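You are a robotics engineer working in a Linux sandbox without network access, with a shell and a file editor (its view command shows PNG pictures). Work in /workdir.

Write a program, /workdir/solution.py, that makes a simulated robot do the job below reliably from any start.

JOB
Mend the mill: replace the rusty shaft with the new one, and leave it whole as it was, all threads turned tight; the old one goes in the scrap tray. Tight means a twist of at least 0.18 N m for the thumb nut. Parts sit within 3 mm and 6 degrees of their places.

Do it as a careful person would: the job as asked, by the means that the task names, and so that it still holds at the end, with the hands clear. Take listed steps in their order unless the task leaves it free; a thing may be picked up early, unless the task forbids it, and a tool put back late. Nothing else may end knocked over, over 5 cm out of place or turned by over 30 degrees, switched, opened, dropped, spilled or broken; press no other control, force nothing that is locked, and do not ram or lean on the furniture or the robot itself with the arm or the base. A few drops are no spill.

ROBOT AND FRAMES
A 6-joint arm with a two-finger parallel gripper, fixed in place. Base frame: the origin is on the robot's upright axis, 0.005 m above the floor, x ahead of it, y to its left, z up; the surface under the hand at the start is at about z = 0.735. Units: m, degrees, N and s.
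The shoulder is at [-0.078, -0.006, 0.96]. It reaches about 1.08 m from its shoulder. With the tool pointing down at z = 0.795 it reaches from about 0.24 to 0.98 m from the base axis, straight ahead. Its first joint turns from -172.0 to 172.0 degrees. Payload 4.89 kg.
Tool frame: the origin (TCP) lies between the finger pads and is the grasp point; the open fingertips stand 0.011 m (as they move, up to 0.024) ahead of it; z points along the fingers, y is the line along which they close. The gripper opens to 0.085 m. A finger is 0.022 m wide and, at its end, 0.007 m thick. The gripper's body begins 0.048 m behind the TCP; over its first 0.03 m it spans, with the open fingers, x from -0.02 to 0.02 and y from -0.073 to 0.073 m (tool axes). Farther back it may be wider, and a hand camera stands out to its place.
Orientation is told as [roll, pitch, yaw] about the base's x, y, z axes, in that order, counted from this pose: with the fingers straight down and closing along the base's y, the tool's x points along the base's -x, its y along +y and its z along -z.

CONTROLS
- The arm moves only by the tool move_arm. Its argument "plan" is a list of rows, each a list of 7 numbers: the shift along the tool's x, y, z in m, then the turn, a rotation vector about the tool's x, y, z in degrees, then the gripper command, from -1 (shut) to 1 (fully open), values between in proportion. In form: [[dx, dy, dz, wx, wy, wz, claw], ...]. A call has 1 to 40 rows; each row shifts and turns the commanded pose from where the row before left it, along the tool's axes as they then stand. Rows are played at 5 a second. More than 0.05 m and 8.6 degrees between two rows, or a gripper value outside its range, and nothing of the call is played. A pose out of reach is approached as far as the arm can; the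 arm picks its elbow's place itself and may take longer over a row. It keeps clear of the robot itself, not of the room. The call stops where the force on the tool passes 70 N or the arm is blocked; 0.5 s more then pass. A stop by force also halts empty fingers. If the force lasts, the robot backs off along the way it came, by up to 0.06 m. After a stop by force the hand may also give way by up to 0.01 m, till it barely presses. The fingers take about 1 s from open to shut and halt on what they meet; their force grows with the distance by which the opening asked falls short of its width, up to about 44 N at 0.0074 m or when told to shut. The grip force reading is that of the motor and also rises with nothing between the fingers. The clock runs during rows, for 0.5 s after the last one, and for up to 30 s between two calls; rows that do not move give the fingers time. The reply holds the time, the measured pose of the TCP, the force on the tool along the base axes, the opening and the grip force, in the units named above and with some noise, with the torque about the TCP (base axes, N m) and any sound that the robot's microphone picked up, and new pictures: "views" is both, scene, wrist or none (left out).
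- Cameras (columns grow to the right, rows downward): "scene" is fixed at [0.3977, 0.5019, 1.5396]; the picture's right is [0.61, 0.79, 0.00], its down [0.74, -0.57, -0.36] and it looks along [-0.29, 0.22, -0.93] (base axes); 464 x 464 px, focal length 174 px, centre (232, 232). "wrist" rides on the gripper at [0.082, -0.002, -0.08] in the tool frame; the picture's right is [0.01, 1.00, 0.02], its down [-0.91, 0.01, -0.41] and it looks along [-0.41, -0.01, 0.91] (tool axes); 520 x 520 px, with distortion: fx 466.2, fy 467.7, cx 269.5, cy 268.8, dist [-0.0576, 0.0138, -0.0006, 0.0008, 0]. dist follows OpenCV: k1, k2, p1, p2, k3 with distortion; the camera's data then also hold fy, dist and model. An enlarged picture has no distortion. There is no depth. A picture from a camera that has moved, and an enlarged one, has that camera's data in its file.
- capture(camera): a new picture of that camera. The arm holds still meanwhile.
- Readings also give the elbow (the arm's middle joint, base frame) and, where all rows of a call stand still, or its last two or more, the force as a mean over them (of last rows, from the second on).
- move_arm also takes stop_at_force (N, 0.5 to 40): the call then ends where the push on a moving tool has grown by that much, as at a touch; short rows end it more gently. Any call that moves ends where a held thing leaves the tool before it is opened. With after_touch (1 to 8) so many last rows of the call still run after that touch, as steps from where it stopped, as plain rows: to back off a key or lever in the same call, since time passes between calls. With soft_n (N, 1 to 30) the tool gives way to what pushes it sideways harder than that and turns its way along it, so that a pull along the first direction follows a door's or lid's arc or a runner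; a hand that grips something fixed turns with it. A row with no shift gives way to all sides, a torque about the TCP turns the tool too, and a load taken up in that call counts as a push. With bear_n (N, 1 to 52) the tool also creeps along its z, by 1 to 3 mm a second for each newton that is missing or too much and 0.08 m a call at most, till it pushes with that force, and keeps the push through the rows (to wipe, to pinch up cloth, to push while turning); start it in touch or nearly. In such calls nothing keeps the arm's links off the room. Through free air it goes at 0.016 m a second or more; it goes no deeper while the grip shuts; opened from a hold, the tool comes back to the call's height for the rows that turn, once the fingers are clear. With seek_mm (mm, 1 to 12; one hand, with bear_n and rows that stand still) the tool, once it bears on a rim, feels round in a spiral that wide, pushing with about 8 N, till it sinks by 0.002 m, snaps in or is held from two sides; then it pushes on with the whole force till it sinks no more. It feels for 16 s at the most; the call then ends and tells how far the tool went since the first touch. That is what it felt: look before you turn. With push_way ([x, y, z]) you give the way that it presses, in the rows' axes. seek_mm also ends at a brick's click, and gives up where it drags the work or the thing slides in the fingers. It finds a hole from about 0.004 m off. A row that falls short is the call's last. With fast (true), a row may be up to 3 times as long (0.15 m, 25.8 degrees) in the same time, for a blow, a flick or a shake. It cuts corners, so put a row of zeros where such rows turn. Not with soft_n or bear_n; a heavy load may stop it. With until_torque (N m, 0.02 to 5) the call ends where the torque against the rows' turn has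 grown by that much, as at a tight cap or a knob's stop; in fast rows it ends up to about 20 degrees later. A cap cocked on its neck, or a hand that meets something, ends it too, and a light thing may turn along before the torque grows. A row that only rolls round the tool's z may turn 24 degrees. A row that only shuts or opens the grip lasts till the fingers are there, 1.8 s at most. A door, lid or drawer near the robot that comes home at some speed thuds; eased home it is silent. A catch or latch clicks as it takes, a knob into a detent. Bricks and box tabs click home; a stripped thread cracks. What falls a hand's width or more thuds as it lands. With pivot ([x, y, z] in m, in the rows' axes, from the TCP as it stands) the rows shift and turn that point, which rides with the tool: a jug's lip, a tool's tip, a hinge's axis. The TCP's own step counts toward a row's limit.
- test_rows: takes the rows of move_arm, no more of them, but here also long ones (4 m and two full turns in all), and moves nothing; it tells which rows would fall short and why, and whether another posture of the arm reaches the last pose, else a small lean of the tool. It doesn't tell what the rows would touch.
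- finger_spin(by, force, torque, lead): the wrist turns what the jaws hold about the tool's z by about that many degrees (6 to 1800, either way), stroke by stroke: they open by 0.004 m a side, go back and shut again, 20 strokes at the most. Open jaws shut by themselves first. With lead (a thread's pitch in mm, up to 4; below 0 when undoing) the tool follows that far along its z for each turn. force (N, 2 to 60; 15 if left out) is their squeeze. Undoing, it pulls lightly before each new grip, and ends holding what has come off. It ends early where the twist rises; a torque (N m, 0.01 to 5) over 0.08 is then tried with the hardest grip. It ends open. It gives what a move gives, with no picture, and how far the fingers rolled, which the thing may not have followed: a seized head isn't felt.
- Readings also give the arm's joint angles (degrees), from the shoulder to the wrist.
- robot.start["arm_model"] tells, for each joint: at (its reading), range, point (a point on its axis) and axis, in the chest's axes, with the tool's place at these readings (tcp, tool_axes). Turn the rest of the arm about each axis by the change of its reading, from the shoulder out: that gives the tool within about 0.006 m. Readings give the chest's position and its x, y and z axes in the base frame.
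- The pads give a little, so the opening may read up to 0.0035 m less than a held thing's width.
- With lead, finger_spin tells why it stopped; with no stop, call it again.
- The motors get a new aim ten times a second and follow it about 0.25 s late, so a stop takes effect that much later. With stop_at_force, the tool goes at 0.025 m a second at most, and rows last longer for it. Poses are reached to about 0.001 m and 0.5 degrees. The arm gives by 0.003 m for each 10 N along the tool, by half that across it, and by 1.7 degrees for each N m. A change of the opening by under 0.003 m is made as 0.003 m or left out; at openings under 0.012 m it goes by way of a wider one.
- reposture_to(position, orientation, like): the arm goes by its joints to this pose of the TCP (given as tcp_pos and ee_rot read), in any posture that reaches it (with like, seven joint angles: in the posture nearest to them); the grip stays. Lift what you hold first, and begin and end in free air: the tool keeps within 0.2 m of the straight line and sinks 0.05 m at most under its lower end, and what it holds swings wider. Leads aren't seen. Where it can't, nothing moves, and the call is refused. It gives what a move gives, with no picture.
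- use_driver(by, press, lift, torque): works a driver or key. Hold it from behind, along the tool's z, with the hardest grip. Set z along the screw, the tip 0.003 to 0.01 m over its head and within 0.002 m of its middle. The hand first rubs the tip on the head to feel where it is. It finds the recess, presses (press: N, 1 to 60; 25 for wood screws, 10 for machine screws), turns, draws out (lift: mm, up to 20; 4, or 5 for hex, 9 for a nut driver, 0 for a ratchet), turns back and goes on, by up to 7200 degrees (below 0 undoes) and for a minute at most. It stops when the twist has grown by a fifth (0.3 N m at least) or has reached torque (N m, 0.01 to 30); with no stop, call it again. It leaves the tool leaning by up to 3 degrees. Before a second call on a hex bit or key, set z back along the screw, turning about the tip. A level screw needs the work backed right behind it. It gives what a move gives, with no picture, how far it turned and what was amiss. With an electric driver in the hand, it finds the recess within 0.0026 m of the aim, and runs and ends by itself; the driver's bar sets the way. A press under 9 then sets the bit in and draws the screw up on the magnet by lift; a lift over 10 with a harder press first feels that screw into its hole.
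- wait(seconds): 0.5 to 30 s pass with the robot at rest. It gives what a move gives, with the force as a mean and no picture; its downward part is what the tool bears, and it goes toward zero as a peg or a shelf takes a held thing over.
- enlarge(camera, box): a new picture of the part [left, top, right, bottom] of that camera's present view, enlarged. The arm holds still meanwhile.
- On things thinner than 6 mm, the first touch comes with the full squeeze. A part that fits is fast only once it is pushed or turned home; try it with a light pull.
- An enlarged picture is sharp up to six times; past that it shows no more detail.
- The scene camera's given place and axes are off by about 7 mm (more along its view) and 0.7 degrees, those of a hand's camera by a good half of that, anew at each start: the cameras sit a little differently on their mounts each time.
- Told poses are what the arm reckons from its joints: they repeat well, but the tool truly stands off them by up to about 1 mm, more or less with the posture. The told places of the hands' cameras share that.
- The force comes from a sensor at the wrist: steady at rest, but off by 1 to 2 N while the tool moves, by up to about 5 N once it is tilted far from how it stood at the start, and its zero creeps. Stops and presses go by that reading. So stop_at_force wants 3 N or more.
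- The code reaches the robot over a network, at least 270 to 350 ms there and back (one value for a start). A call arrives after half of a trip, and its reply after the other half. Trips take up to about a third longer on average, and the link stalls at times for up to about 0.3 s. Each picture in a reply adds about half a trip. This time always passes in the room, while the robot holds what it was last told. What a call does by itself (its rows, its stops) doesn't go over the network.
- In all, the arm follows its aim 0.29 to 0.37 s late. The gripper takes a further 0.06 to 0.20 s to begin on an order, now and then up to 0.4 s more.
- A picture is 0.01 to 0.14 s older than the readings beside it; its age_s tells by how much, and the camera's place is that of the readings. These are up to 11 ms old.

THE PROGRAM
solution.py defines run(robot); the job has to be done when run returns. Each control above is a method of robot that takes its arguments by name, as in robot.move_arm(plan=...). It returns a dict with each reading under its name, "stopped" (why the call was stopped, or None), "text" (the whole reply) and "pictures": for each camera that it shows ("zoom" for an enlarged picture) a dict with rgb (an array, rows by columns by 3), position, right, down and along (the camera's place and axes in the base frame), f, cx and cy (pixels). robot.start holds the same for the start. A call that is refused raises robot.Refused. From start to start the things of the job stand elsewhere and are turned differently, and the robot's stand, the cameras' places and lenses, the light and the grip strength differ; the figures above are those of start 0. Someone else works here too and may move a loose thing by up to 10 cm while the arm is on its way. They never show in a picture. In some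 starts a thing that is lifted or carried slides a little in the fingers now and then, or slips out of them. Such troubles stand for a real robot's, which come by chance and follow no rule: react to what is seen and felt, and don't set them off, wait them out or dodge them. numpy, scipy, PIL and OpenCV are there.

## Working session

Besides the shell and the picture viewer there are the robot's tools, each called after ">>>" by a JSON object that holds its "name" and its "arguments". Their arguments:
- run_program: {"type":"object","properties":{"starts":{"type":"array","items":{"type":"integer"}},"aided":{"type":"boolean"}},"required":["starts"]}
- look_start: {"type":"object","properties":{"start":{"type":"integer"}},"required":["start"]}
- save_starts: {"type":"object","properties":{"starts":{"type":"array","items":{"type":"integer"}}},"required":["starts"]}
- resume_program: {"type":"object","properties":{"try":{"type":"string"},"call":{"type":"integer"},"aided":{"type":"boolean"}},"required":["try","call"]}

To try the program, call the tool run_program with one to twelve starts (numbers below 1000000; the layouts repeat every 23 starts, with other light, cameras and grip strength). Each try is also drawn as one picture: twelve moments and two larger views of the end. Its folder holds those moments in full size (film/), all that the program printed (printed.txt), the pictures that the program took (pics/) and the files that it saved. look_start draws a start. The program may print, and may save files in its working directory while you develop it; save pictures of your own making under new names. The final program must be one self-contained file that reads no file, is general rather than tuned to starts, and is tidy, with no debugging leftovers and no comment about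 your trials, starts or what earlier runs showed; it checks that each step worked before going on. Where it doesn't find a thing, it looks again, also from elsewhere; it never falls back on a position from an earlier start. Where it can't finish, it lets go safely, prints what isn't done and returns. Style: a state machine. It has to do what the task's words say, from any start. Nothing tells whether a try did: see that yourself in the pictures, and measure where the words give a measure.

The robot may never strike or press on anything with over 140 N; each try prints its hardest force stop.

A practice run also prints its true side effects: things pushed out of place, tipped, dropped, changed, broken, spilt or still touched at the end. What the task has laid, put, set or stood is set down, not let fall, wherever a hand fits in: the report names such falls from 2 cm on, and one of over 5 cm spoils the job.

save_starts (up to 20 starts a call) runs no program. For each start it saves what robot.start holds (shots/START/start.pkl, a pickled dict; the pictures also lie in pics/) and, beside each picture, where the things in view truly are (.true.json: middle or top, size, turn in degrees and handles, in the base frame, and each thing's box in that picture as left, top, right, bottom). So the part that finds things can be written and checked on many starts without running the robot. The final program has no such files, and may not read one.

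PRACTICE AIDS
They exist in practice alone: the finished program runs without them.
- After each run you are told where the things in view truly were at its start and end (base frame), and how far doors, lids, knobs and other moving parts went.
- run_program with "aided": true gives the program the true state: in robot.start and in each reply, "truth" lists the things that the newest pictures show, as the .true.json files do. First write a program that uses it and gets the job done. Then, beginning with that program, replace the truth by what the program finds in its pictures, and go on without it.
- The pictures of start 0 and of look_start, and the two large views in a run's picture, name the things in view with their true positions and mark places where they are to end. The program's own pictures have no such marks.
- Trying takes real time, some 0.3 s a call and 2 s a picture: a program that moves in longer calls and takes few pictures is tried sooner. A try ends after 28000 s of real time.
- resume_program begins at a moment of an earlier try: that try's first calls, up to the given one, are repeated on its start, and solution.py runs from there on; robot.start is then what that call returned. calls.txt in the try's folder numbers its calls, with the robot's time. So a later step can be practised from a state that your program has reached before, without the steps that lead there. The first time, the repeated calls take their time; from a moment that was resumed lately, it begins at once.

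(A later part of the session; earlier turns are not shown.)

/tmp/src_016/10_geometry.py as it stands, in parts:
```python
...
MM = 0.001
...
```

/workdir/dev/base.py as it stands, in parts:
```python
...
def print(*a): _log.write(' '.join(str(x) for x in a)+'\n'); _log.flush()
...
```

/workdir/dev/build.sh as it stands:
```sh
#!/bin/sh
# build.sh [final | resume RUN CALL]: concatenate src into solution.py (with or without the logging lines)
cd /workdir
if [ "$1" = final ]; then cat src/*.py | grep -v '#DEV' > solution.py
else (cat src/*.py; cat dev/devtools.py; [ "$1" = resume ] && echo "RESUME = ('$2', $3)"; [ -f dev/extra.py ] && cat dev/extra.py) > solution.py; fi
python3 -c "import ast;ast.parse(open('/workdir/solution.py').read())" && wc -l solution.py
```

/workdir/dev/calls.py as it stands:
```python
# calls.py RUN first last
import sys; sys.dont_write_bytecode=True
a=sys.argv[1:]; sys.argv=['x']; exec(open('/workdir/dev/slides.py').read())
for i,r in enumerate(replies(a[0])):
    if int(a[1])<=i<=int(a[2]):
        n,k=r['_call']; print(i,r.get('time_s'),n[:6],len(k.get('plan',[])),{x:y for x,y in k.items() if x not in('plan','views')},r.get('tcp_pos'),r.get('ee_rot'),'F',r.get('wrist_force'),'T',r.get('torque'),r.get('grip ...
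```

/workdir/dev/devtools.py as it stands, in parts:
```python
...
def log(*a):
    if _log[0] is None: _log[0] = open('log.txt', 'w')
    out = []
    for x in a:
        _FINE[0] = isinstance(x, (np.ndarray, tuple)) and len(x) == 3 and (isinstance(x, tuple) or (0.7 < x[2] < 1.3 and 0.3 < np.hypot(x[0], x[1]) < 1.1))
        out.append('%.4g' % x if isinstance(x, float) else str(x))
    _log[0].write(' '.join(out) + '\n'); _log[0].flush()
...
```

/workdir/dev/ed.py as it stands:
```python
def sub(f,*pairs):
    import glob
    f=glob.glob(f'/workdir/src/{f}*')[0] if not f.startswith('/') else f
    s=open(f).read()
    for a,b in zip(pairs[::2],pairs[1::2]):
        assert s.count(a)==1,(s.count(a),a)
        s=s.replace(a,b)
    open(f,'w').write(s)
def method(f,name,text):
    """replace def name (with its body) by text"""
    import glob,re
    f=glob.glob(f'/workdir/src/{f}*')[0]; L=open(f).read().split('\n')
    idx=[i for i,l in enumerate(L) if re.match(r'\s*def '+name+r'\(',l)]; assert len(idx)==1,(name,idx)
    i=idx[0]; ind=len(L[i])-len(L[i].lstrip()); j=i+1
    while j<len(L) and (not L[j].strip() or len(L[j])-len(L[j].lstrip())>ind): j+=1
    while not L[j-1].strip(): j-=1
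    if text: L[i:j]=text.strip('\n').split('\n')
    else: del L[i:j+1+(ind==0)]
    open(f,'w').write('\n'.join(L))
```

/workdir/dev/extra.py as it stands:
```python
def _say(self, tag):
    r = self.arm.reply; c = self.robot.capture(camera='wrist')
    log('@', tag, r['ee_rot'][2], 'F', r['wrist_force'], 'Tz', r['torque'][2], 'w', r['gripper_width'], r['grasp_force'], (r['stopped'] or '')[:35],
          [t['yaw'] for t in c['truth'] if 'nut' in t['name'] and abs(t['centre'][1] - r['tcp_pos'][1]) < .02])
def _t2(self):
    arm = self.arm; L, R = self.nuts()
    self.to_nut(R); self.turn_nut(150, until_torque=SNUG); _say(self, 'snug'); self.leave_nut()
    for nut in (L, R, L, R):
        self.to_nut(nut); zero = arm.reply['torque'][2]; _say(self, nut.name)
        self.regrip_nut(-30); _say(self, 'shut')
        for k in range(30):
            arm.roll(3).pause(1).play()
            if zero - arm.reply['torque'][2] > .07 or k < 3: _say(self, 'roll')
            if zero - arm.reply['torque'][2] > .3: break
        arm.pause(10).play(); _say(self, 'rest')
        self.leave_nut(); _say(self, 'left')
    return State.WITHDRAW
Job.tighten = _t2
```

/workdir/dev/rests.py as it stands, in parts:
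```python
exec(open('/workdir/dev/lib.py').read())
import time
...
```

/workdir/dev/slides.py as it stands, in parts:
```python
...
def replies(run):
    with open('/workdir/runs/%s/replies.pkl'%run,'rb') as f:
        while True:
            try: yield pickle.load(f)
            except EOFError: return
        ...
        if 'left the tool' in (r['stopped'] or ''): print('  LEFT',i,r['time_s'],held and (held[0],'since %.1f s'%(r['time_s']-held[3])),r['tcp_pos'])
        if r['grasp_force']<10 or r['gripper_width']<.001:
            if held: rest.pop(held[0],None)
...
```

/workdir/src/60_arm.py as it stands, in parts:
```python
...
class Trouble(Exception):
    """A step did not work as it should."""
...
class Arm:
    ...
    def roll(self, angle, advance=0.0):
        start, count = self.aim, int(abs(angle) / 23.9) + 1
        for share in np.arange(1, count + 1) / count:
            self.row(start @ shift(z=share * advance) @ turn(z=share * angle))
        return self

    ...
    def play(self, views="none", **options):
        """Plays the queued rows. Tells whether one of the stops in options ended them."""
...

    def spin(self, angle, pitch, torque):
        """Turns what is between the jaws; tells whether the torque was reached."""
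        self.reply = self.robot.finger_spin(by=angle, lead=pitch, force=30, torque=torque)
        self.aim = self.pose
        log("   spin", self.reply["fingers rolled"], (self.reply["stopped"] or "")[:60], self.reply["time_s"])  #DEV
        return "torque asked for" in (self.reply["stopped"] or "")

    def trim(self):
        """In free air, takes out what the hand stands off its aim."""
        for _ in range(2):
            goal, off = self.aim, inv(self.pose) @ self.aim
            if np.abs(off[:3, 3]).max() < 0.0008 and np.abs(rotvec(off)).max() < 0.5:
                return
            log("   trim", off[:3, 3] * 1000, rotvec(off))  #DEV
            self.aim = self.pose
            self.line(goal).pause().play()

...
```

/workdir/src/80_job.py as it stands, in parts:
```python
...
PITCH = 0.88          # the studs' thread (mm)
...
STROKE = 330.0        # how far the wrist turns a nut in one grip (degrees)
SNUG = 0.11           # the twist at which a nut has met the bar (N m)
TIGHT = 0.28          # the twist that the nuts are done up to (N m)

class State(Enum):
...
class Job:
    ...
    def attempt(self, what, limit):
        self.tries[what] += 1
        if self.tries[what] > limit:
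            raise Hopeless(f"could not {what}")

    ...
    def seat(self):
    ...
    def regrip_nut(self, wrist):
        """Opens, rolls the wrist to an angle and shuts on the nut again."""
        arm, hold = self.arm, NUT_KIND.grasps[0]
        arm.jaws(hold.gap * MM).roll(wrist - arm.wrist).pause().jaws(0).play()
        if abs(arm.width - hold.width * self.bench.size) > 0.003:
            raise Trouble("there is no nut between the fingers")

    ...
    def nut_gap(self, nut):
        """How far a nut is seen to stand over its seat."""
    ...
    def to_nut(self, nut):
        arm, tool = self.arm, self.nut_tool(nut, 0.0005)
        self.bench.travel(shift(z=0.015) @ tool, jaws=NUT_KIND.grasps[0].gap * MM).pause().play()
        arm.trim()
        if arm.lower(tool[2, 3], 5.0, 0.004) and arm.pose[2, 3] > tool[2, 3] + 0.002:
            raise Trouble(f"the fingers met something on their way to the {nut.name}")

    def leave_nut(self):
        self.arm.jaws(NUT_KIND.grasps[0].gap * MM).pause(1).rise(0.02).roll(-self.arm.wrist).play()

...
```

```bash
cd /workdir && cat > /tmp/e.py <<'E'
import sys; sys.path.insert(0,'/workdir/dev'); sys.dont_write_bytecode=True
from ed import *
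method('80','tighten','''    def draw_up(self, angle):
        """Turns the nut on by an angle at most; tells whether it came to bear the full twist.

        It goes step by step, since the wrist swings back after a stop and would take the nut along.
        """
        arm = self.arm
        zero = arm.reply["torque"][2]
        self.regrip_nut(-angle / 2)
        for _ in range(int(angle / NUDGE)):
            arm.roll(NUDGE).play()
            if arm.reply["torque"][2] - zero > TIGHT:
                log("   twist", round(arm.reply["torque"][2] - zero, 2), "after", round(arm.wrist + angle / 2))  #DEV
                return True
        log("   loose", round(arm.reply["torque"][2] - zero, 2), "after", round(angle))  #DEV
        return False

    def tighten(self):
        """Brings the nuts down in turn, so that the bar stays level, until neither gives."""
        nuts = self.nuts()
        self.attempt("tighten the nuts", 4)
        lead = (self.nut_gap(nuts[0]) - self.nut_gap(nuts[1])) / (PITCH * MM) * 360
        angle, firm = min(abs(lead) + 70, STROKE), 0
        for nut in (nuts if lead > 0 else nuts[::-1]) * 12:
            self.to_nut(nut)
            nut_yaw(self, nut, "before")  #DEV
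            angle, firm = 140, firm + 1 if self.draw_up(angle) else 0
            nut_yaw(self, nut, "held")  #DEV
            self.leave_nut()
            nut_yaw(self, nut, "after")  #DEV
            if firm == 4:
                self.tight = True
                return State.CHOOSE
        raise Trouble("the nuts do not come tight")
''')
sub('80','''SNUG = 0.11 ''','''NUDGE = 6.0           # how far it turns a nut between two readings of the twist (degrees)
SNUG = 0.11 ''')
s=open('/workdir/src/60_arm.py').read()
a=s.index('    def spin('); b=s.index('    def trim(')
open('/workdir/src/60_arm.py','w').write(s[:a]+s[b:])
E
python3 /tmp/e.py; rm dev/extra.py; cat >> dev/devtools.py <<'E'


def nut_yaw(job, nut, tag):
    if 'truth' not in job.robot.start: return
    c = job.robot.capture(camera='wrist')
    log('   @', nut.name, tag, [(t['yaw'], t['centre'][2]) for t in c['truth'] if 'nut' in t['name'] and np.hypot(*(np.array(t['centre'][:2]) - nut.seat[:2, 3])) < .02])
E
grep -n "nudge\b" src/*.py | head -3; grep -n "NUDGE" src/*.py; cat dev/devtools.py | head -60; dev/build.sh resume 031_start4601 266
```

```text
src/10_geometry.py:37:def nudge(step):
src/60_arm.py:79:        self.aim = self.aim @ nudge(step)
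src/70_bench.py:189:        x, _ = fit(views, lambda x, _: [thing.body(about @ nudge(x) @ start)], spread,
src/80_job.py:7:NUDGE = 6.0           # how far it turns a nut between two readings of the twist (degrees)
src/80_job.py:666:        for _ in range(int(angle / NUDGE)):
src/80_job.py:667:            arm.roll(NUDGE).play()
import pickle, os, time, copy, traceback
np.set_printoptions(precision=2, suppress=True, linewidth=200, formatter={'float_kind': lambda v: ('%.4f' if 0 < abs(v) < 1.3 and _FINE[0] else '%.1f') % v})
_FINE = [False]
_log = [None]
def log(*a):
    if _log[0] is None: _log[0] = open('log.txt', 'w')
    out = []
    for x in a:
        _FINE[0] = isinstance(x, (np.ndarray, tuple)) and len(x) == 3 and (isinstance(x, tuple) or (0.7 < x[2] < 1.3 and 0.3 < np.hypot(x[0], x[1]) < 1.1))
        out.append('%.4g' % x if isinstance(x, float) else str(x))
    _log[0].write(' '.join(out) + '\n'); _log[0].flush()
class Spy:
    def __init__(s, r):
        s.r = r; s.start = r.start; s.Refused = r.Refused; s.calls = 0; s.truth = None; _SPY[0] = s
        s.out = open('replies.pkl', 'wb')
        if RESUME:
            old = load_replies(RESUME[0]); s.start = old[0]; s.calls = RESUME[1]
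            for i in range(s.calls + 1): s.keep(i, old[i].get('_call'), old[i])
        else: s.keep(0, None, r.start)
    def keep(s, i, call, r):
        pics = {k: dict(p, rgb=cv2.imencode('.png', p['rgb'], [cv2.IMWRITE_PNG_COMPRESSION, 1])[1]) for k, p in (r.get('pictures') or {}).items()}
        pickle.dump(dict(r, pictures=pics, _call=call), s.out); s.out.flush()
    def __getattr__(s, n):
        def f(**k):
            r = getattr(s.r, n)(**k); s.calls += 1; s.keep(s.calls, (n, k), r)
            if r.get('pictures'): s.truth = r.get('truth')
            for key in r:
                if 'sound' in key or 'heard' in key: log('   SOUND', key, r[key], 't', r.get('time_s'))
            return r
        return f
_SPY = [None]
def truth(job, part, pose):
    T = job.robot.truth
    if not T: return
    key = {'left nut': 'nut', 'right nut': 'nut'}.get(part.name, part.name)
    sk = part.skin(pose); c = part.middle(pose)
    T = sorted([t for t in T if key in t['name'] and 'centre' in t], key=lambda t: np.linalg.norm(c - t['centre']))
    if not T: log('      T none'); return
    t = T[0]; d = (np.array(t['centre']) - c) * 1000
    log('      T', t['name'], 'true-est(mill axes)', np.round(job.bench.mill[:3, :3].T @ d, 1).tolist(), 'yaw', t['yaw'], round(heading(pose[:, 0]), 1), 'tilt', t['tilt'], round(tilt(pose), 1), t['foot_top_z'])
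def show(views, bodies, tag, others=()):
    os.makedirs('ov', exist_ok=True)
    for i, view in enumerate(views):
        k = 2; im = cv2.resize(view.rgb, None, fx=k, fy=k, interpolation=cv2.INTER_CUBIC); allp = []
        im = cv2.LUT(im, (255 * (np.arange(256) / 255.) ** .75).astype(np.uint8))
        for sh, po in bodies:
            _, px, n = view.outline(sh, po, list(bodies) + list(others)); allp.append(px)
            for p in px: cv2.circle(im, tuple(int(round(v)) for v in ((p + .5) * k - .5) * 8), 14, (0, 255, 255), -1, cv2.LINE_AA, 3)
        if sum(map(len, allp)):
            p = np.vstack(allp) * k; c = (p.min(0) + p.max(0)) / 2; h = min(im.shape[0] / 2, (p.max(0) - p.min(0)).max() / 2 + 70); c = c.clip(h, im.shape[0] - h)
            im = im[int(c[1] - h):int(c[1] + h), int(c[0] - h):int(c[0] + h)]
        cv2.imwrite('ov/%03d_%s%d.jpg' % (_SPY[0].calls, tag, i), im[::-1, ::-1, ::-1])
def load_replies(run):
    out = []
    with open('/workdir/runs/%s/replies.pkl' % run, 'rb') as f:
        while True:
            try: r = pickle.load(f)
            except EOFError: return out
            for p in r['pictures'].values(): p['rgb'] = cv2.imdecode(p['rgb'], 1)
            out.append(r)
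2115 solution.py
```

```bash
cd /workdir && sed -i 's/NUDGE/NOTCH/' src/80_job.py && python3 - <<'E'
import sys; sys.path.insert(0,'/workdir/dev'); sys.dont_write_bytecode=True
from ed import *
sub('80','''            angle, firm = 140, firm + 1 if self.draw_up(angle) else 0
''','''            firm = firm + 1 if self.draw_up(angle) else 0
            angle = 140
''')
E
dev/build.sh resume 031_start4601 266
```

```text
2116 solution.py
```

>>> {"name": "resume_program", "arguments": {"try": "031_start4601", "call": 266, "aided": true}}

```text
start 4601: the program ran to its end; ended at 1151 s after 101 calls; force stops 0; side effects: none; picture: runs/037_start4601/film.png
truly, at the start (base frame, m): new shaft middle [0.766, 0.22, 0.793], turned 170.0 degrees; ring burr middle [0.688, 0.238, 0.82], turned -94.0 degrees; brass hopper middle [0.688, 0.238, 0.848], turned -94.0 degrees; bridge bar middle [0.688, 0.237, 0.876], turned -94.0 degrees; spacer collar middle [0.688, 0.237, 0.891], turned -94.0 degrees; mill crank middle [0.686, 0.198, 0.922], turned -94.0 degrees; thumb nut middle [0.692, 0.294, 0.889], turned -138.0 degrees; rusty shaft middle [0.688, 0.237, 0.857], turned -94.0 degrees; scrap tray top [0.617, -0.073, 0.736], turned -77.0 degrees
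truly, at the end (base frame, m): new shaft middle [0.688, 0.237, 0.857], turned 176.0 degrees; ring burr middle [0.688, 0.238, 0.82], turned -94.0 degrees; brass hopper middle [0.688, 0.237, 0.848], turned -94.0 degrees; bridge bar middle [0.689, 0.238, 0.876], turned -94.0 degrees; spacer collar middle [0.688, 0.237, 0.891], turned -93.0 degrees; mill crank middle [0.686, 0.198, 0.922], turned -94.0 degrees; thumb nut middle [0.692, 0.294, 0.888], turned 15.0 degrees; thumb nut middle [0.684, 0.181, 0.888], turned -75.0 degrees; rusty shaft middle [0.617, -0.073, 0.749], turned -167.0 degrees; scrap tray top [0.617, -0.073, 0.736], turned -77.0 degrees; scrap tray middle [0.617, -0.073, 0.751], turned -77.0 degrees; wooden block middle [0.752, 0.05, 0.748], turned -112.0 degrees
The mill is mended and the rusty shaft lies in the scrap tray.
```

```bash
cd /workdir && cat runs/037_start4601/log.txt | cut -c1-160; python3 dev/calls.py 037_start4601 267 370 | grep 'move_a 1 ' | awk '{print $1,$2,$11,$19,$20}' | tr '\n' '|'
```

```text
TIGHTEN right nut t 911.8 call 266
   gap left nut -1.15
      T thumb nut true-est(mill axes) [1.7, -0.4, 0.4] yaw 57 -93.8 tilt 0 0 [0.881, 0.895]
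   gap right nut -0.74
      T thumb nut true-est(mill axes) [1.2, -0.7, 0.0] yaw 4 -93.8 tilt 0 0 [0.881, 0.895]
   @ right nut before [(4.0, 0.888)]
   twist 0.33 after 90
   @ right nut held [(-74.0, 0.888)]
   @ right nut after [(-74.0, 0.888)]
   @ left nut before [(57.0, 0.888)]
   twist 0.29 after 35
   @ left nut held [(21.0, 0.888)]
   @ left nut after [(21.0, 0.888)]
   @ right nut before [(-74.0, 0.888)]
   twist 0.37 after 5
   @ right nut held [(-75.0, 0.888)]
   @ right nut after [(-75.0, 0.888)]
   @ left nut before [(21.0, 0.888)]
   twist 0.29 after 6
   @ left nut held [(15.0, 0.888)]
   @ left nut after [(15.0, 0.888)]
CHOOSE right nut t 1002 call 321
LOCATE collar t 1002 call 321
   confirm collar 204 [0.5843 0.0898 0.7324] 0 dark True
      T spacer collar true-est(mill axes) [1.8, -1.2, 0.7] yaw -93 -93 tilt 0 0.1 [0.733, 0.752]
   square 0.87 [0.1 0.2 -1.0] -10.38
      T new shaft true-est(mill axes) [1.8, -0.7, 0.2] yaw 166 -104.2 tilt 0 0 [0.796, 0.917]
GRASP collar t 1021 call 327
   plan 0.42 ((0, 0, 5), 20.9, 34, 90, 0, 0.0, -0.0, 0.0, 0.0) rel yaw -13
   seen 87 86 [-0.0 -0.3 0.0] [-0.0 0.0 -0.0]
      T spacer collar true-est(mill axes) [1.5, -1.2, 0.7] yaw -93 -93.1 tilt 0 0.1 [0.733, 0.752]
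LIFT collar t 1033 call 330
   gripped 0.022 [0.1 0.3 0.2]
      T spacer collar true-est(mill axes) [1.2, -1.4, 0.6] yaw -93 -93.1 tilt 0 0.1 [0.733, 0.752]
   grip 72 gain 4 px 1.5 [0.2 -0.3 -0.4] [0.0 2.0 0.0] w 0.0216 
      T spacer collar true-est(mill axes) [1.5, -1.4, 0.1] yaw -93 -93.1 tilt 0 0.1 [0.744, 0.764]
SEAT collar t 1038 call 333
   grip 66 gain -3 px 1 [0.4 -0.2 -0.4] [-0.0 1.9 -0.0] w 0.0216 
      T spacer collar true-est(mill axes) [1.7, -0.5, -0.0] yaw -94 -93.6 tilt 0 0.2 [0.935, 0.955]
   grip 67 gain 0 px 1.9 [0.4 -0.3 -1.2] [-0.0 -0.4 -0.0] w 0.0216 
      T spacer collar true-est(mill axes) [1.8, -0.2, 0.8] yaw -94 -93.6 tilt 0 0.2 [0.93, 0.95]
   down -1.1
   sits collar 54 0.29 [0.4 -0.4 -0.5] [-0.0 -0.2 -0.0]
      T spacer collar true-est(mill axes) [1.9, -0.5, -0.5] yaw -94 -93.8 tilt 0 0 [0.881, 0.901]
CHOOSE collar t 1057 call 339
LOCATE crank t 1057 call 339
   confirm crank 235 [0.5416 0.2323 0.7324] 0 dark False
      T mill crank true-est(mill axes) [1.4, -0.6, 0.9] yaw -93 -93.1 tilt 0 0.2 [0.733, 0.777]
   square 0.88 [0.1 0.3 -1.1] -10.39
      T new shaft true-est(mill axes) [1.8, -0.8, 0.3] yaw 166 -104.2 tilt 0 0 [0.796, 0.917]
GRASP crank t 1077 call 345
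   plan 1.72 ((0, 0, 2.8), 21.6, 36, 180, 0, 0.0, -0.0, 0.0, 0.0) rel yaw 61
   seen 101 101 [-0.3 0.1 -0.0] [-0.0 -0.0 0.0]
      T mill crank true-est(mill axes) [1.5, -0.2, 0.9] yaw -93 -93.1 tilt 0 0.2 [0.733, 0.777]
LIFT crank t 1088 call 348
   gripped 0.022 [0.1 0.3 0.3]
      T mill crank true-est(mill axes) [1.5, -0.3, 0.6] yaw -93 -93.1 tilt 0 0.2 [0.733, 0.777]
   grip 96 gain -2 px 0.7 [-0.0 -0.0 0.1] [0.9 -0.1 -0.3] w 0.022 
      T mill crank true-est(mill axes) [1.6, -0.2, 0.1] yaw -93 -93.1 tilt 0 0.3 [0.745, 0.79]
SEAT crank t 1094 call 351
   grip 92 gain 1 px 0.7 [-0.0 -0.0 0.1] [0.7 -0.1 -0.1] w 0.022 
      T mill crank true-est(mill axes) [1.8, -0.3, 0.2] yaw -104 -104.1 tilt 0 0.1 [0.935, 0.98]
   grip 88 gain 6 px 4.3 [1.5 0.0 -1.0] [0.2 0.8 -0.1] w 0.022 
      T mill crank true-est(mill axes) [2.0, -0.2, 0.4] yaw -104 -104.1 tilt 0 0.1 [0.93, 0.975]
   down -0.9
   sits crank 79 0.49 [0.2 -0.2 -1.1] [-0.6 -0.4 -0.2]
      T mill crank true-est(mill axes) [2.0, 0.1, 0.4] yaw -94 -93.8 tilt 2 2.8 [0.898, 0.946]
CHOOSE crank t 1112 call 358
PRESS crank t 1112 call 358
   pressed True -0.4
CHOOSE crank t 1121 call 361
INSPECT crank t 1121 call 361
   sits hopper 334 0.35 [0.0 0.4 -0.8] [0.1 0.1 -0.0]
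      T brass hopper true-est(mill axes) [1.9, -0.5, -0.6] yaw -94 -93.8 tilt 0 0 [0.824, 0.872]
   sits bridge bar 143 0.39 [-0.1 0.7 -0.6] [0.4 0.3 0.2]
      T bridge bar true-est(mill axes) [0.8, 0.4, -1.0] yaw -94 -93.8 tilt 0 0 [0.872, 0.881]
   sits left nut 163 0.58 [-0.4 0.2 -1.3] [0.8 0.2 -0.0]
      T thumb nut true-est(mill axes) [1.7, -0.4, -0.7] yaw 15 -93.8 tilt 0 0 [0.881, 0.895]
   sits right nut 96 0.56 [-0.2 0.1 -1.3] [0.8 -0.3 -0.0]
      T thumb nut true-est(mill axes) [1.1, -0.8, -0.7] yaw -75 -93.8 tilt 0 0 [0.881, 0.895]
   sits collar 77 0.34 [0.3 -0.3 -0.7] [0.0 0.5 0.0]
      T spacer collar true-est(mill axes) [1.9, -0.5, -0.5] yaw -93 -93.8 tilt 1 0 [0.881, 0.901]
   sits crank 334 0.39 [0.5 0.0 -0.8] [-0.5 -0.7 0.0]
      T mill crank true-est(mill axes) [2.0, 0.1, 0.4] yaw -94 -93.8 tilt 2 2.8 [0.898, 0.946]
   tray still there 123 [-0.1 -0.2 -0.0]
   confirm rusty shaft 127 [0.6052 -0.0130 0.7570] 98 dark False
      T rusty shaft true-est(mill axes) [1.6, -1.7, 0.3] yaw -167 -167 tilt 98 97.8 [0.722, 0.776]
WITHDRAW crank t 1145 call 366
275 935.7 117.4] 0.06] 0.0252|276 936.9 111.5] 0.06] 0.0252|277 938.1 105.7] 0.06] 0.0252|278 939.3 99.5] 0.06] 0.0252|279 940.5 93.5] 0.07] 0.0252|280 941.8 87.7] 0.07] 0.0252|281 943.0 81.4] 0.06] 0.0252|282 944.1 75.7] 0.08] 0.0252|283 945.3 69.6] 0.09] 0.0252|284 946.5 63.6] 0.14] 0.0252|285 947.8 57.6] 0.18] 0.0252|286 948.9 51.7] 0.19] 0.0252|287 950.1 45.5] 0.13] 0.0245|288 951.3 39.8] 0.27] 0.0245|289 952.5 33.9] 0.35] 0.0241|297 966.2 78.3] 0.15] 0.0252|298 967.4 72.2] 0.18] 0.0252|299 968.6 66.3] 0.23] 0.0252|300 969.8 60.4] 0.19] 0.0252|301 971.0 54.5] 0.27] 0.0252|302 972.2 48.6] 0.31] 0.0252|310 985.8 69.0] 0.41] 0.0245|318 999.4 78.4] 0.32] 0.0252|
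```

```bash
cd /workdir && sed -i 's/^TIGHT = 0.28 /TIGHT = 0.3  /' src/80_job.py && sed -n 1,10p src/80_job.py; grep -n "^TIGHTEN" runs/031_start23009/log.txt runs/031_start20708/log.txt runs/031_start25310/log.txt; cat > /tmp/g2.py <<'E'
import sys; sys.dont_write_bytecode=True
sys.argv=['x']; exec(open('/workdir/dev/slides.py').read())
import glob,os,itertools
seen={}
for d in sorted(glob.glob('/workdir/runs/0*_*')):
    s=d.split('start')[1]
    if s in seen or not os.path.exists(d+'/replies.pkl'): continue
    try: g=max((r.get('grasp_force') or 0) for r in itertools.islice(replies(os.path.basename(d)),60))
    except Exception as e: continue
    if g>5: seen[s]=g
print(sorted(seen.values()))
E
python3 /tmp/g2.py
```

```text
# --------------------------------------------------------------------------------------- job

TABLE_GUESS = 0.735   # the table's rough height (m)
PITCH = 0.88          # the studs' thread (mm)
THREAD = 0.005        # how far over its seat a nut takes the thread (m)
STROKE = 330.0        # how far the wrist turns a nut in one grip (degrees)
NOTCH = 6.0           # how far it turns a nut between two readings of the twist (degrees)
SNUG = 0.11           # the twist at which a nut has met the bar (N m)
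TIGHT = 0.3           # the twist that the nuts are done up to (N m)

runs/031_start23009/log.txt:318:TIGHTEN right nut t 937 call 281
runs/031_start20708/log.txt:319:TIGHTEN right nut t 913.9 call 278
runs/031_start25310/log.txt:353:TIGHTEN right nut t 1067 call 315
[32.3, 32.4, 32.4, 32.5, 33.4, 33.6, 34.0, 34.6, 34.6, 34.7, 36.0, 36.3, 36.6, 37.4, 37.5, 38.2, 38.3, 38.3, 38.3, 38.4, 38.4, 38.5, 39.2, 39.5, 39.6, 39.7, 40.2, 40.3, 40.3, 40.4, 40.5, 40.5, 40.5, 40.6, 40.7, 40.7, 41.2, 41.3, 41.3, 41.4, 41.4, 41.5, 41.6, 41.7, 42.3, 42.4, 42.4, 42.6, 42.9, 43.3, 44.2, 44.3, 44.3, 44.4, 44.4, 44.4, 44.4, 44.5, 44.6, 45.1, 45.3, 45.4, 45.4, 45.7, 46.3, 47.3]
```

```bash
cd /workdir && sed -i 's/print(sorted(seen.values()))/x=sorted(seen.items(),key=lambda i:i[1]); print(x[:6],x[-4:])/' /tmp/g2.py && python3 /tmp/g2.py; dev/build.sh
```

```text
[('7', 32.3), ('123', 32.4), ('23009', 32.4), ('20708', 32.5), ('2', 33.4), ('31', 33.6)] [('27611', 45.4), ('77', 45.7), ('87', 46.3), ('37', 47.3)]
2115 solution.py
```

>>> {"name": "run_program", "arguments": {"starts": [7,123,23009,20708,37,87,25310,119], "aided": true}}

```text
start 7: the program ran to its end; ended at 854 s after 238 calls; force stops 0; side effects: mill shaft old was dropped, not set down; picture: runs/038_start7/film.png
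truly, at the start (base frame, m): new shaft middle [0.556, 0.577, 0.808], turned -158.0 degrees; ring burr middle [0.481, 0.671, 0.835], turned -48.0 degrees; brass hopper middle [0.481, 0.671, 0.863], turned -48.0 degrees; bridge bar middle [0.481, 0.671, 0.891], turned -48.0 degrees; mill crank middle [0.507, 0.642, 0.936], turned -48.0 degrees; thumb nut middle [0.443, 0.713, 0.904], turned -77.0 degrees; rusty shaft middle [0.481, 0.671, 0.871], turned -48.0 degrees; scrap tray top [0.676, 0.387, 0.752], turned -51.0 degrees; scrap tray middle [0.676, 0.387, 0.765], turned -51.0 degrees
truly, at the end (base frame, m): ring burr middle [0.436, 0.386, 0.76], turned -144.0 degrees; brass hopper middle [0.331, 0.791, 0.772], turned -48.0 degrees; bridge bar middle [0.346, 0.492, 0.753], turned -48.0 degrees; spacer collar middle [0.304, 0.636, 0.758], turned -65.0 degrees; mill crank middle [0.407, 0.539, 0.771], turned -49.0 degrees; thumb nut middle [0.301, 0.701, 0.755], turned 133.0 degrees; rusty shaft middle [0.398, 0.565, 0.767], turned -130.0 degrees; scrap tray top [0.676, 0.387, 0.752], turned -51.0 degrees; grounds box middle [0.471, 0.662, 0.783], turned -48.0 degrees; wooden block middle [0.723, 0.541, 0.763], turned -23.0 degrees
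lift: the part left the fingers
lift: the fingers missed the rusty shaft
lift: the fingers missed the rusty shaft
lift: the fingers missed the rusty shaft
lift: the fingers missed the rusty shaft
lift: the fingers missed the rusty shaft
lift: the fingers missed the rusty shaft
lift: the fingers missed the rusty shaft
lift: the fingers missed the rusty shaft
lift: the fingers missed the rusty shaft
lift: the fingers missed the rusty shaft
lift: the fingers missed the rusty shaft
lift: the fingers missed the rusty shaft
lift: the fingers missed the rusty shaft
lift: the fingers missed the rusty shaft
locate: could not pick up the rusty shaft
Not done: the new shaft is not in the mill; the ring burr is not in the mill; the hopper is not in the mill; the bridge bar is not in the mill; the left nut is not in the mill; the right nut is not in the mill; the collar is not in the mill; the crank is not in the mill; the rusty shaft is not in the scrap tray; the nuts have not been tightened.

start 123: the program ran to its end; ended at 1254 s after 459 calls; force stops 0; side effects: none; picture: runs/038_start123/film.png
truly, at the start (base frame, m): new shaft middle [0.369, 0.56, 0.793], turned 52.0 degrees; ring burr middle [0.381, 0.741, 0.82], turned -42.0 degrees; brass hopper middle [0.381, 0.741, 0.848], turned -42.0 degrees; bridge bar middle [0.381, 0.74, 0.876], turned -42.0 degrees; mill crank middle [0.41, 0.714, 0.922], turned -42.0 degrees; thumb nut middle [0.423, 0.703, 0.889], turned 57.0 degrees; rusty shaft middle [0.381, 0.74, 0.857], turned -42.0 degrees; scrap tray top [0.584, 0.474, 0.737], turned -50.0 degrees; wooden block middle [0.446, 0.585, 0.748], turned -43.0 degrees; grounds box middle [0.371, 0.73, 0.768], turned -42.0 degrees
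truly, at the end (base frame, m): new shaft middle [0.381, 0.74, 0.857], turned 48.0 degrees; ring burr middle [0.381, 0.74, 0.82], turned -42.0 degrees; brass hopper middle [0.381, 0.741, 0.848], turned -42.0 degrees; bridge bar middle [0.381, 0.74, 0.876], turned -42.0 degrees; spacer collar middle [0.381, 0.739, 0.891], turned -40.0 degrees; mill crank middle [0.41, 0.714, 0.921], turned -42.0 degrees; thumb nut middle [0.338, 0.778, 0.888], turned 79.0 degrees; thumb nut middle [0.423, 0.703, 0.888], turned 60.0 degrees; rusty shaft middle [0.582, 0.473, 0.75], turned 40.0 degrees; scrap tray top [0.584, 0.474, 0.737], turned -50.0 degrees; scrap tray middle [0.584, 0.474, 0.752], turned -50.0 degrees; wooden block middle [0.446, 0.585, 0.748], turned -43.0 degrees
lift: the part left the fingers
The mill is mended and the rusty shaft lies in the scrap tray.

start 23009: the program ran to its end; ended at 1438 s after 582 calls; force stops 0; side effects: none; picture: runs/038_start23009/film.png
truly, at the start (base frame, m): new shaft middle [0.429, 0.627, 0.8], turned -117.0 degrees; brass hopper middle [0.35, 0.762, 0.856], turned -44.0 degrees; bridge bar middle [0.35, 0.762, 0.884], turned -44.0 degrees; mill crank middle [0.378, 0.734, 0.93], turned -44.0 degrees; scrap tray top [0.582, 0.49, 0.744], turned -52.0 degrees; scrap tray middle [0.582, 0.49, 0.759], turned -52.0 degrees; wooden block middle [0.512, 0.675, 0.755], turned -58.0 degrees; grounds box middle [0.34, 0.752, 0.775], turned -44.0 degrees
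truly, at the end (base frame, m): new shaft middle [0.35, 0.762, 0.865], turned -134.0 degrees; ring burr middle [0.35, 0.762, 0.828], turned -44.0 degrees; brass hopper middle [0.351, 0.762, 0.856], turned -43.0 degrees; bridge bar middle [0.351, 0.762, 0.884], turned -44.0 degrees; spacer collar middle [0.351, 0.762, 0.899], turned -46.0 degrees; mill crank middle [0.379, 0.734, 0.93], turned -44.0 degrees; thumb nut middle [0.309, 0.802, 0.896], turned 82.0 degrees; thumb nut middle [0.39, 0.722, 0.896], turned -163.0 degrees; rusty shaft middle [0.58, 0.489, 0.757], turned 38.0 degrees; scrap tray top [0.582, 0.49, 0.744], turned -52.0 degrees; scrap tray middle [0.582, 0.49, 0.759], turned -52.0 degrees; wooden block middle [0.512, 0.675, 0.755], turned -58.0 degrees
The mill is mended and the rusty shaft lies in the scrap tray.

start 20708: the program ran to its end; ended at 1314 s after 466 calls; force stops 0; side effects: none; picture: runs/038_start20708/film.png
truly, at the start (base frame, m): new shaft middle [0.369, 0.56, 0.793], turned 52.0 degrees; brass hopper middle [0.381, 0.741, 0.848], turned -42.0 degrees; bridge bar middle [0.381, 0.74, 0.876], turned -42.0 degrees; mill crank middle [0.41, 0.714, 0.922], turned -42.0 degrees; scrap tray top [0.584, 0.474, 0.737], turned -50.0 degrees; scrap tray middle [0.584, 0.474, 0.752], turned -50.0 degrees; wooden block middle [0.446, 0.585, 0.748], turned -43.0 degrees
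truly, at the end (base frame, m): new shaft middle [0.381, 0.74, 0.857], turned 49.0 degrees; ring burr middle [0.381, 0.74, 0.82], turned -42.0 degrees; brass hopper middle [0.381, 0.74, 0.848], turned -135.0 degrees; bridge bar middle [0.381, 0.74, 0.876], turned -41.0 degrees; spacer collar middle [0.382, 0.739, 0.891], turned -41.0 degrees; mill crank middle [0.411, 0.714, 0.922], turned -41.0 degrees; thumb nut middle [0.338, 0.778, 0.888], turned 115.0 degrees; thumb nut middle [0.423, 0.703, 0.888], turned 32.0 degrees; rusty shaft middle [0.583, 0.474, 0.75], turned 40.0 degrees; scrap tray top [0.584, 0.474, 0.737], turned -50.0 degrees; scrap tray middle [0.584, 0.474, 0.752], turned -50.0 degrees; wooden block middle [0.446, 0.585, 0.748], turned -43.0 degrees
park: the part left the fingers
park: the part left the fingers
The mill is mended and the rusty shaft lies in the scrap tray.

start 37: the program ran to its end; ended at 1245 s after 481 calls; force stops 0; side effects: none; picture: runs/038_start37/film.png
truly, at the start (base frame, m): new shaft middle [0.593, 0.546, 0.803], turned -161.0 degrees; ring burr middle [0.462, 0.582, 0.828], turned -50.0 degrees; brass hopper middle [0.462, 0.582, 0.854], turned -50.0 degrees; bridge bar middle [0.462, 0.582, 0.881], turned -50.0 degrees; spacer collar middle [0.463, 0.581, 0.895], turned -50.0 degrees; mill crank middle [0.486, 0.553, 0.924], turned -50.0 degrees; thumb nut middle [0.496, 0.541, 0.893], turned -101.0 degrees; rusty shaft middle [0.463, 0.581, 0.862], turned -50.0 degrees; scrap tray top [0.624, 0.31, 0.75], turned -46.0 degrees; grounds box middle [0.452, 0.573, 0.779], turned -50.0 degrees
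truly, at the end (base frame, m): new shaft middle [0.463, 0.581, 0.862], turned -140.0 degrees; ring burr middle [0.462, 0.582, 0.828], turned -51.0 degrees; brass hopper middle [0.463, 0.581, 0.854], turned -50.0 degrees; bridge bar middle [0.463, 0.581, 0.881], turned -51.0 degrees; spacer collar middle [0.463, 0.581, 0.894], turned -51.0 degrees; mill crank middle [0.486, 0.553, 0.923], turned -50.0 degrees; thumb nut middle [0.428, 0.622, 0.892], turned 168.0 degrees; thumb nut middle [0.496, 0.541, 0.892], turned -134.0 degrees; rusty shaft middle [0.623, 0.309, 0.762], turned -136.0 degrees; scrap tray top [0.624, 0.31, 0.75], turned -46.0 degrees; scrap tray middle [0.624, 0.31, 0.764], turned -46.0 degrees; wooden block middle [0.653, 0.449, 0.779], turned -37.0 degrees; grounds box middle [0.452, 0.573, 0.779], turned -50.0 degrees
The mill is mended and the rusty shaft lies in the scrap tray.

start 87: the program ran to its end; ended at 1488 s after 626 calls; force stops 0; side effects: none; picture: runs/038_start87/film.png
truly, at the start (base frame, m): new shaft middle [0.503, 0.53, 0.802], turned 70.0 degrees; ring burr middle [0.369, 0.575, 0.829], turned -46.0 degrees; brass hopper middle [0.369, 0.575, 0.855], turned -46.0 degrees; bridge bar middle [0.369, 0.575, 0.882], turned -46.0 degrees; spacer collar middle [0.369, 0.575, 0.896], turned -46.0 degrees; mill crank middle [0.395, 0.548, 0.926], turned -46.0 degrees; thumb nut middle [0.332, 0.614, 0.893], turned -46.0 degrees; thumb nut middle [0.407, 0.536, 0.894], turned 123.0 degrees; rusty shaft middle [0.369, 0.575, 0.863], turned -46.0 degrees; scrap tray top [0.58, 0.32, 0.749], turned -65.0 degrees
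truly, at the end (base frame, m): new shaft middle [0.37, 0.575, 0.863], turned 44.0 degrees; ring burr middle [0.369, 0.575, 0.829], turned -46.0 degrees; brass hopper middle [0.37, 0.575, 0.855], turned -46.0 degrees; bridge bar middle [0.37, 0.575, 0.882], turned -46.0 degrees; spacer collar middle [0.37, 0.574, 0.896], turned -45.0 degrees; mill crank middle [0.395, 0.548, 0.925], turned -46.0 degrees; thumb nut middle [0.332, 0.614, 0.893], turned -131.0 degrees; thumb nut middle [0.407, 0.536, 0.893], turned 68.0 degrees; rusty shaft middle [0.58, 0.32, 0.761], turned 25.0 degrees; scrap tray top [0.58, 0.32, 0.749], turned -65.0 degrees; scrap tray middle [0.58, 0.32, 0.763], turned -65.0 degrees; wooden block middle [0.572, 0.476, 0.759], turned -58.0 degrees
The mill is mended and the rusty shaft lies in the scrap tray.

start 25310: the program ran to its end; ended at 1565 s after 637 calls; force stops 0; side effects: none; picture: runs/038_start25310/film.png
truly, at the start (base frame, m): new shaft middle [0.598, 0.655, 0.791], turned 29.0 degrees; ring burr middle [0.382, 0.662, 0.817], turned -40.0 degrees; brass hopper middle [0.382, 0.662, 0.843], turned -40.0 degrees; bridge bar middle [0.382, 0.662, 0.87], turned -40.0 degrees; spacer collar middle [0.382, 0.662, 0.884], turned -40.0 degrees; mill crank middle [0.41, 0.639, 0.913], turned -40.0 degrees; thumb nut middle [0.341, 0.696, 0.88], turned -40.0 degrees; thumb nut middle [0.423, 0.627, 0.882], turned 119.0 degrees; rusty shaft middle [0.382, 0.662, 0.852], turned -40.0 degrees; scrap tray top [0.613, 0.396, 0.737], turned -25.0 degrees; grounds box middle [0.374, 0.652, 0.767], turned -40.0 degrees
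truly, at the end (base frame, m): new shaft middle [0.383, 0.662, 0.851], turned 50.0 degrees; ring burr middle [0.382, 0.662, 0.817], turned -52.0 degrees; brass hopper middle [0.382, 0.661, 0.843], turned -40.0 degrees; bridge bar middle [0.382, 0.662, 0.87], turned -41.0 degrees; spacer collar middle [0.383, 0.662, 0.883], turned -39.0 degrees; mill crank middle [0.411, 0.638, 0.913], turned -40.0 degrees; thumb nut middle [0.341, 0.696, 0.88], turned 133.0 degrees; thumb nut middle [0.423, 0.627, 0.88], turned 103.0 degrees; rusty shaft middle [0.612, 0.395, 0.75], turned -115.0 degrees; scrap tray top [0.613, 0.396, 0.737], turned -25.0 degrees; scrap tray middle [0.613, 0.396, 0.752], turned -25.0 degrees; wooden block middle [0.551, 0.576, 0.748], turned -22.0 degrees
The mill is mended and the rusty shaft lies in the scrap tray.

start 119: the program ran to its end; ended at 1453 s after 640 calls; force stops 0; side effects: none; picture: runs/038_start119/film.png
truly, at the start (base frame, m): new shaft middle [0.442, 0.497, 0.805], turned 130.0 degrees; ring burr middle [0.451, 0.616, 0.832], turned -49.0 degrees; brass hopper middle [0.451, 0.616, 0.859], turned -49.0 degrees; bridge bar middle [0.451, 0.616, 0.886], turned -49.0 degrees; spacer collar middle [0.452, 0.616, 0.9], turned -49.0 degrees; mill crank middle [0.476, 0.587, 0.93], turned -49.0 degrees; thumb nut middle [0.415, 0.658, 0.897], turned -49.0 degrees; thumb nut middle [0.487, 0.574, 0.898], turned 64.0 degrees; rusty shaft middle [0.452, 0.616, 0.867], turned -49.0 degrees; scrap tray top [0.612, 0.347, 0.75], turned -31.0 degrees; grounds box middle [0.441, 0.607, 0.781], turned -49.0 degrees
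truly, at the end (base frame, m): new shaft middle [0.452, 0.616, 0.867], turned 131.0 degrees; ring burr middle [0.452, 0.616, 0.832], turned -46.0 degrees; brass hopper middle [0.452, 0.616, 0.859], turned -50.0 degrees; bridge bar middle [0.452, 0.616, 0.886], turned -49.0 degrees; spacer collar middle [0.452, 0.615, 0.9], turned -48.0 degrees; mill crank middle [0.476, 0.587, 0.93], turned -49.0 degrees; thumb nut middle [0.415, 0.658, 0.897], turned 171.0 degrees; thumb nut middle [0.487, 0.574, 0.897], turned -59.0 degrees; rusty shaft middle [0.612, 0.348, 0.763], turned -121.0 degrees; scrap tray top [0.612, 0.347, 0.75], turned -31.0 degrees; scrap tray middle [0.612, 0.347, 0.764], turned -31.0 degrees; wooden block middle [0.681, 0.476, 0.761], turned -26.0 degrees; grounds box middle [0.441, 0.607, 0.781], turned -49.0 degrees
The mill is mended and the rusty shaft lies in the scrap tray.
```

```bash
cd /workdir; grep -n "LOCATE rusty" runs/038_start7/log.txt | head -3; awk '/^LOCATE rusty/{f=1} f' runs/038_start7/log.txt | head -110 | cut -c1-190
```

```text
167:LOCATE rusty shaft t 451.7 call 138
177:LOCATE rusty shaft t 482.7 call 145
187:LOCATE rusty shaft t 510.8 call 152
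LOCATE rusty shaft t 451.7 call 138
   tray 142 (array([0.6744, 0.3857, 0.7474]), 129.2669746126426, array([1.0323, 1.0220, 0.9941]))
GRASP rusty shaft t 464.4 call 140
   plan 0.18 ((0, 0, 60), 11.5, 28, 90, 60, 5, 97.5, 0.0, 0.0) rel yaw -16
   seen -47 -72 [-7.1 -1.2 -0.0] [0.0 0.0 0.0]
      T none
LIFT rusty shaft t 477.9 call 143
!! TROUBLE Trouble('the fingers missed the rusty shaft')
RECOVER rusty shaft t 480 call 144
CHOOSE rusty shaft t 482.7 call 145
LOCATE rusty shaft t 482.7 call 145
   tray 142 (array([0.6745, 0.3856, 0.7474]), 129.3316833676542, array([1.0309, 1.0212, 0.9969]))
GRASP rusty shaft t 492.6 call 147
   plan 0.18 ((0, 0, 60), 11.5, 28, 90, 60, 5, 97.5, 0.0, 0.0) rel yaw -16
   seen -69 -69 [0.2 0.5 -0.0] [0.0 0.0 0.0]
      T none
LIFT rusty shaft t 506.2 call 150
!! TROUBLE Trouble('the fingers missed the rusty shaft')
RECOVER rusty shaft t 508.1 call 151
CHOOSE rusty shaft t 510.8 call 152
LOCATE rusty shaft t 510.8 call 152
   tray 142 (array([0.6745, 0.3857, 0.7474]), 129.28146784839544, array([1.0330, 1.0206, 0.9862]))
GRASP rusty shaft t 520.9 call 154
   plan 0.18 ((0, 0, 60), 11.5, 28, 90, 60, 5, 97.5, 0.0, 0.0) rel yaw -16
   seen -47 -69 [-6.3 -0.1 -0.0] [0.0 0.0 0.0]
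      T none
LIFT rusty shaft t 534.6 call 157
!! TROUBLE Trouble('the fingers missed the rusty shaft')
RECOVER rusty shaft t 536.7 call 158
CHOOSE rusty shaft t 539.4 call 159
LOCATE rusty shaft t 539.4 call 159
   tray 142 (array([0.6748, 0.3858, 0.7474]), 129.18234751001157, array([1.0342, 1.0195, 0.9867]))
GRASP rusty shaft t 549.5 call 161
   plan 0.18 ((0, 0, 60), 11.5, 28, 90, 60, 5, 97.5, 0.0, 0.0) rel yaw -16
   seen -48 -68 [-4.7 1.3 -0.0] [0.0 0.0 0.0]
      T none
LIFT rusty shaft t 563.2 call 164
!! TROUBLE Trouble('the fingers missed the rusty shaft')
RECOVER rusty shaft t 565.3 call 165
CHOOSE rusty shaft t 568 call 166
LOCATE rusty shaft t 568 call 166
   tray 143 (array([0.6747, 0.3859, 0.7474]), 129.36945672323537, array([1.0331, 1.0197, 0.9800]))
GRASP rusty shaft t 577.9 call 168
   plan 0.18 ((0, 0, 60), 11.5, 28, 90, 60, 5, 97.5, 0.0, 0.0) rel yaw -16
   seen -47 -69 [-7.9 -1.5 -0.0] [0.0 0.0 0.0]
      T none
LIFT rusty shaft t 591.6 call 171
!! TROUBLE Trouble('the fingers missed the rusty shaft')
RECOVER rusty shaft t 593.5 call 172
CHOOSE rusty shaft t 596 call 173
LOCATE rusty shaft t 596 call 173
   tray 142 (array([0.6746, 0.3857, 0.7474]), 129.2653978481301, array([1.0331, 1.0210, 0.9884]))
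GRASP rusty shaft t 605.9 call 175
   plan 0.18 ((0, 0, 60), 11.5, 28, 90, 60, 5, 97.5, 0.0, 0.0) rel yaw -16
   seen -66 -72 [-4.0 -4.1 -0.0] [0.0 0.0 0.0]
      T none
   trim [-0.9 -0.8 -0.1] [-0.2 0.0 -0.2]
LIFT rusty shaft t 621 call 179
!! TROUBLE Trouble('the fingers missed the rusty shaft')
RECOVER rusty shaft t 622.9 call 180
CHOOSE rusty shaft t 625.4 call 181
LOCATE rusty shaft t 625.4 call 181
   tray 142 (array([0.6745, 0.3857, 0.7474]), 129.3208915687144, array([1.0330, 1.0235, 0.9836]))
GRASP rusty shaft t 635.5 call 183
   plan 0.18 ((0, 0, 60), 11.5, 28, 90, 60, 5, 97.5, 0.0, 0.0) rel yaw -16
   seen -67 -68 [-3.5 -3.2 -0.0] [0.0 0.0 -0.0]
      T none
LIFT rusty shaft t 649 call 186
!! TROUBLE Trouble('the fingers missed the rusty shaft')
RECOVER rusty shaft t 650.9 call 187
CHOOSE rusty shaft t 653.6 call 188
LOCATE rusty shaft t 653.6 call 188
   tray 139 (array([0.6745, 0.3857, 0.7474]), 129.32315273415597, array([1.0304, 1.0217, 0.9996]))
GRASP rusty shaft t 663.7 call 190
   plan 0.18 ((0, 0, 60), 11.5, 28, 90, 60, 5, 97.5, 0.0, 0.0) rel yaw -16
   seen -47 -68 [-4.9 1.8 -0.0] [0.0 0.0 0.0]
      T none
LIFT rusty shaft t 677.2 call 193
!! TROUBLE Trouble('the fingers missed the rusty shaft')
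RECOVER rusty shaft t 679.3 call 194
CHOOSE rusty shaft t 682.2 call 195
LOCATE rusty shaft t 682.2 call 195
   tray 145 (array([0.6745, 0.3858, 0.7474]), 129.27130728035502, array([1.0312, 1.0214, 0.9963]))
GRASP rusty shaft t 692.3 call 197
   plan 0.18 ((0, 0, 60), 11.5, 28, 90, 60, 5, 97.5, 0.0, 0.0) rel yaw -16
   seen -48 -69 [-6.7 0.1 -0.0] [0.0 0.0 -0.0]
      T none
LIFT rusty shaft t 705.8 call 200
!! TROUBLE Trouble('the fingers missed the rusty shaft')
RECOVER rusty shaft t 707.9 call 201
CHOOSE rusty shaft t 710.4 call 202
LOCATE rusty shaft t 710.4 call 202
   tray 144 (array([0.6745, 0.3857, 0.7474]), 129.21044165746952, array([1.0327, 1.0209, 0.9850]))
GRASP rusty shaft t 720.5 call 204
   plan 0.18 ((0, 0, 60), 11.5, 28, 90, 60, 5, 97.5, 0.0, 0.0) rel yaw -16
   seen -48 -68 [-6.2 0.5 -0.0] [0.0 0.0 -0.0]
      T none
LIFT rusty shaft t 734 call 207
!! TROUBLE Trouble('the fingers missed the rusty shaft')
RECOVER rusty shaft t 735.9 call 208
CHOOSE rusty shaft t 738.6 call 209
LOCATE rusty shaft t 738.6 call 209
   tray 144 (array([0.6745, 0.3858, 0.7474]), 129.3006326128822, array([1.0314, 1.0210, 0.9983]))
GRASP rusty shaft t 748.4 call 211
   plan 0.18 ((0, 0, 60), 11.5, 28, 90, 60, 5, 97.5, 0.0, 0.0) rel yaw -16
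   seen -48 -69 [-5.9 0.1 -0.0] [0.0 0.0 -0.0]
      T none
LIFT rusty shaft t 761.9 call 214
!! TROUBLE Trouble('the fingers missed the rusty shaft')
RECOVER rusty shaft t 763.8 call 215
```

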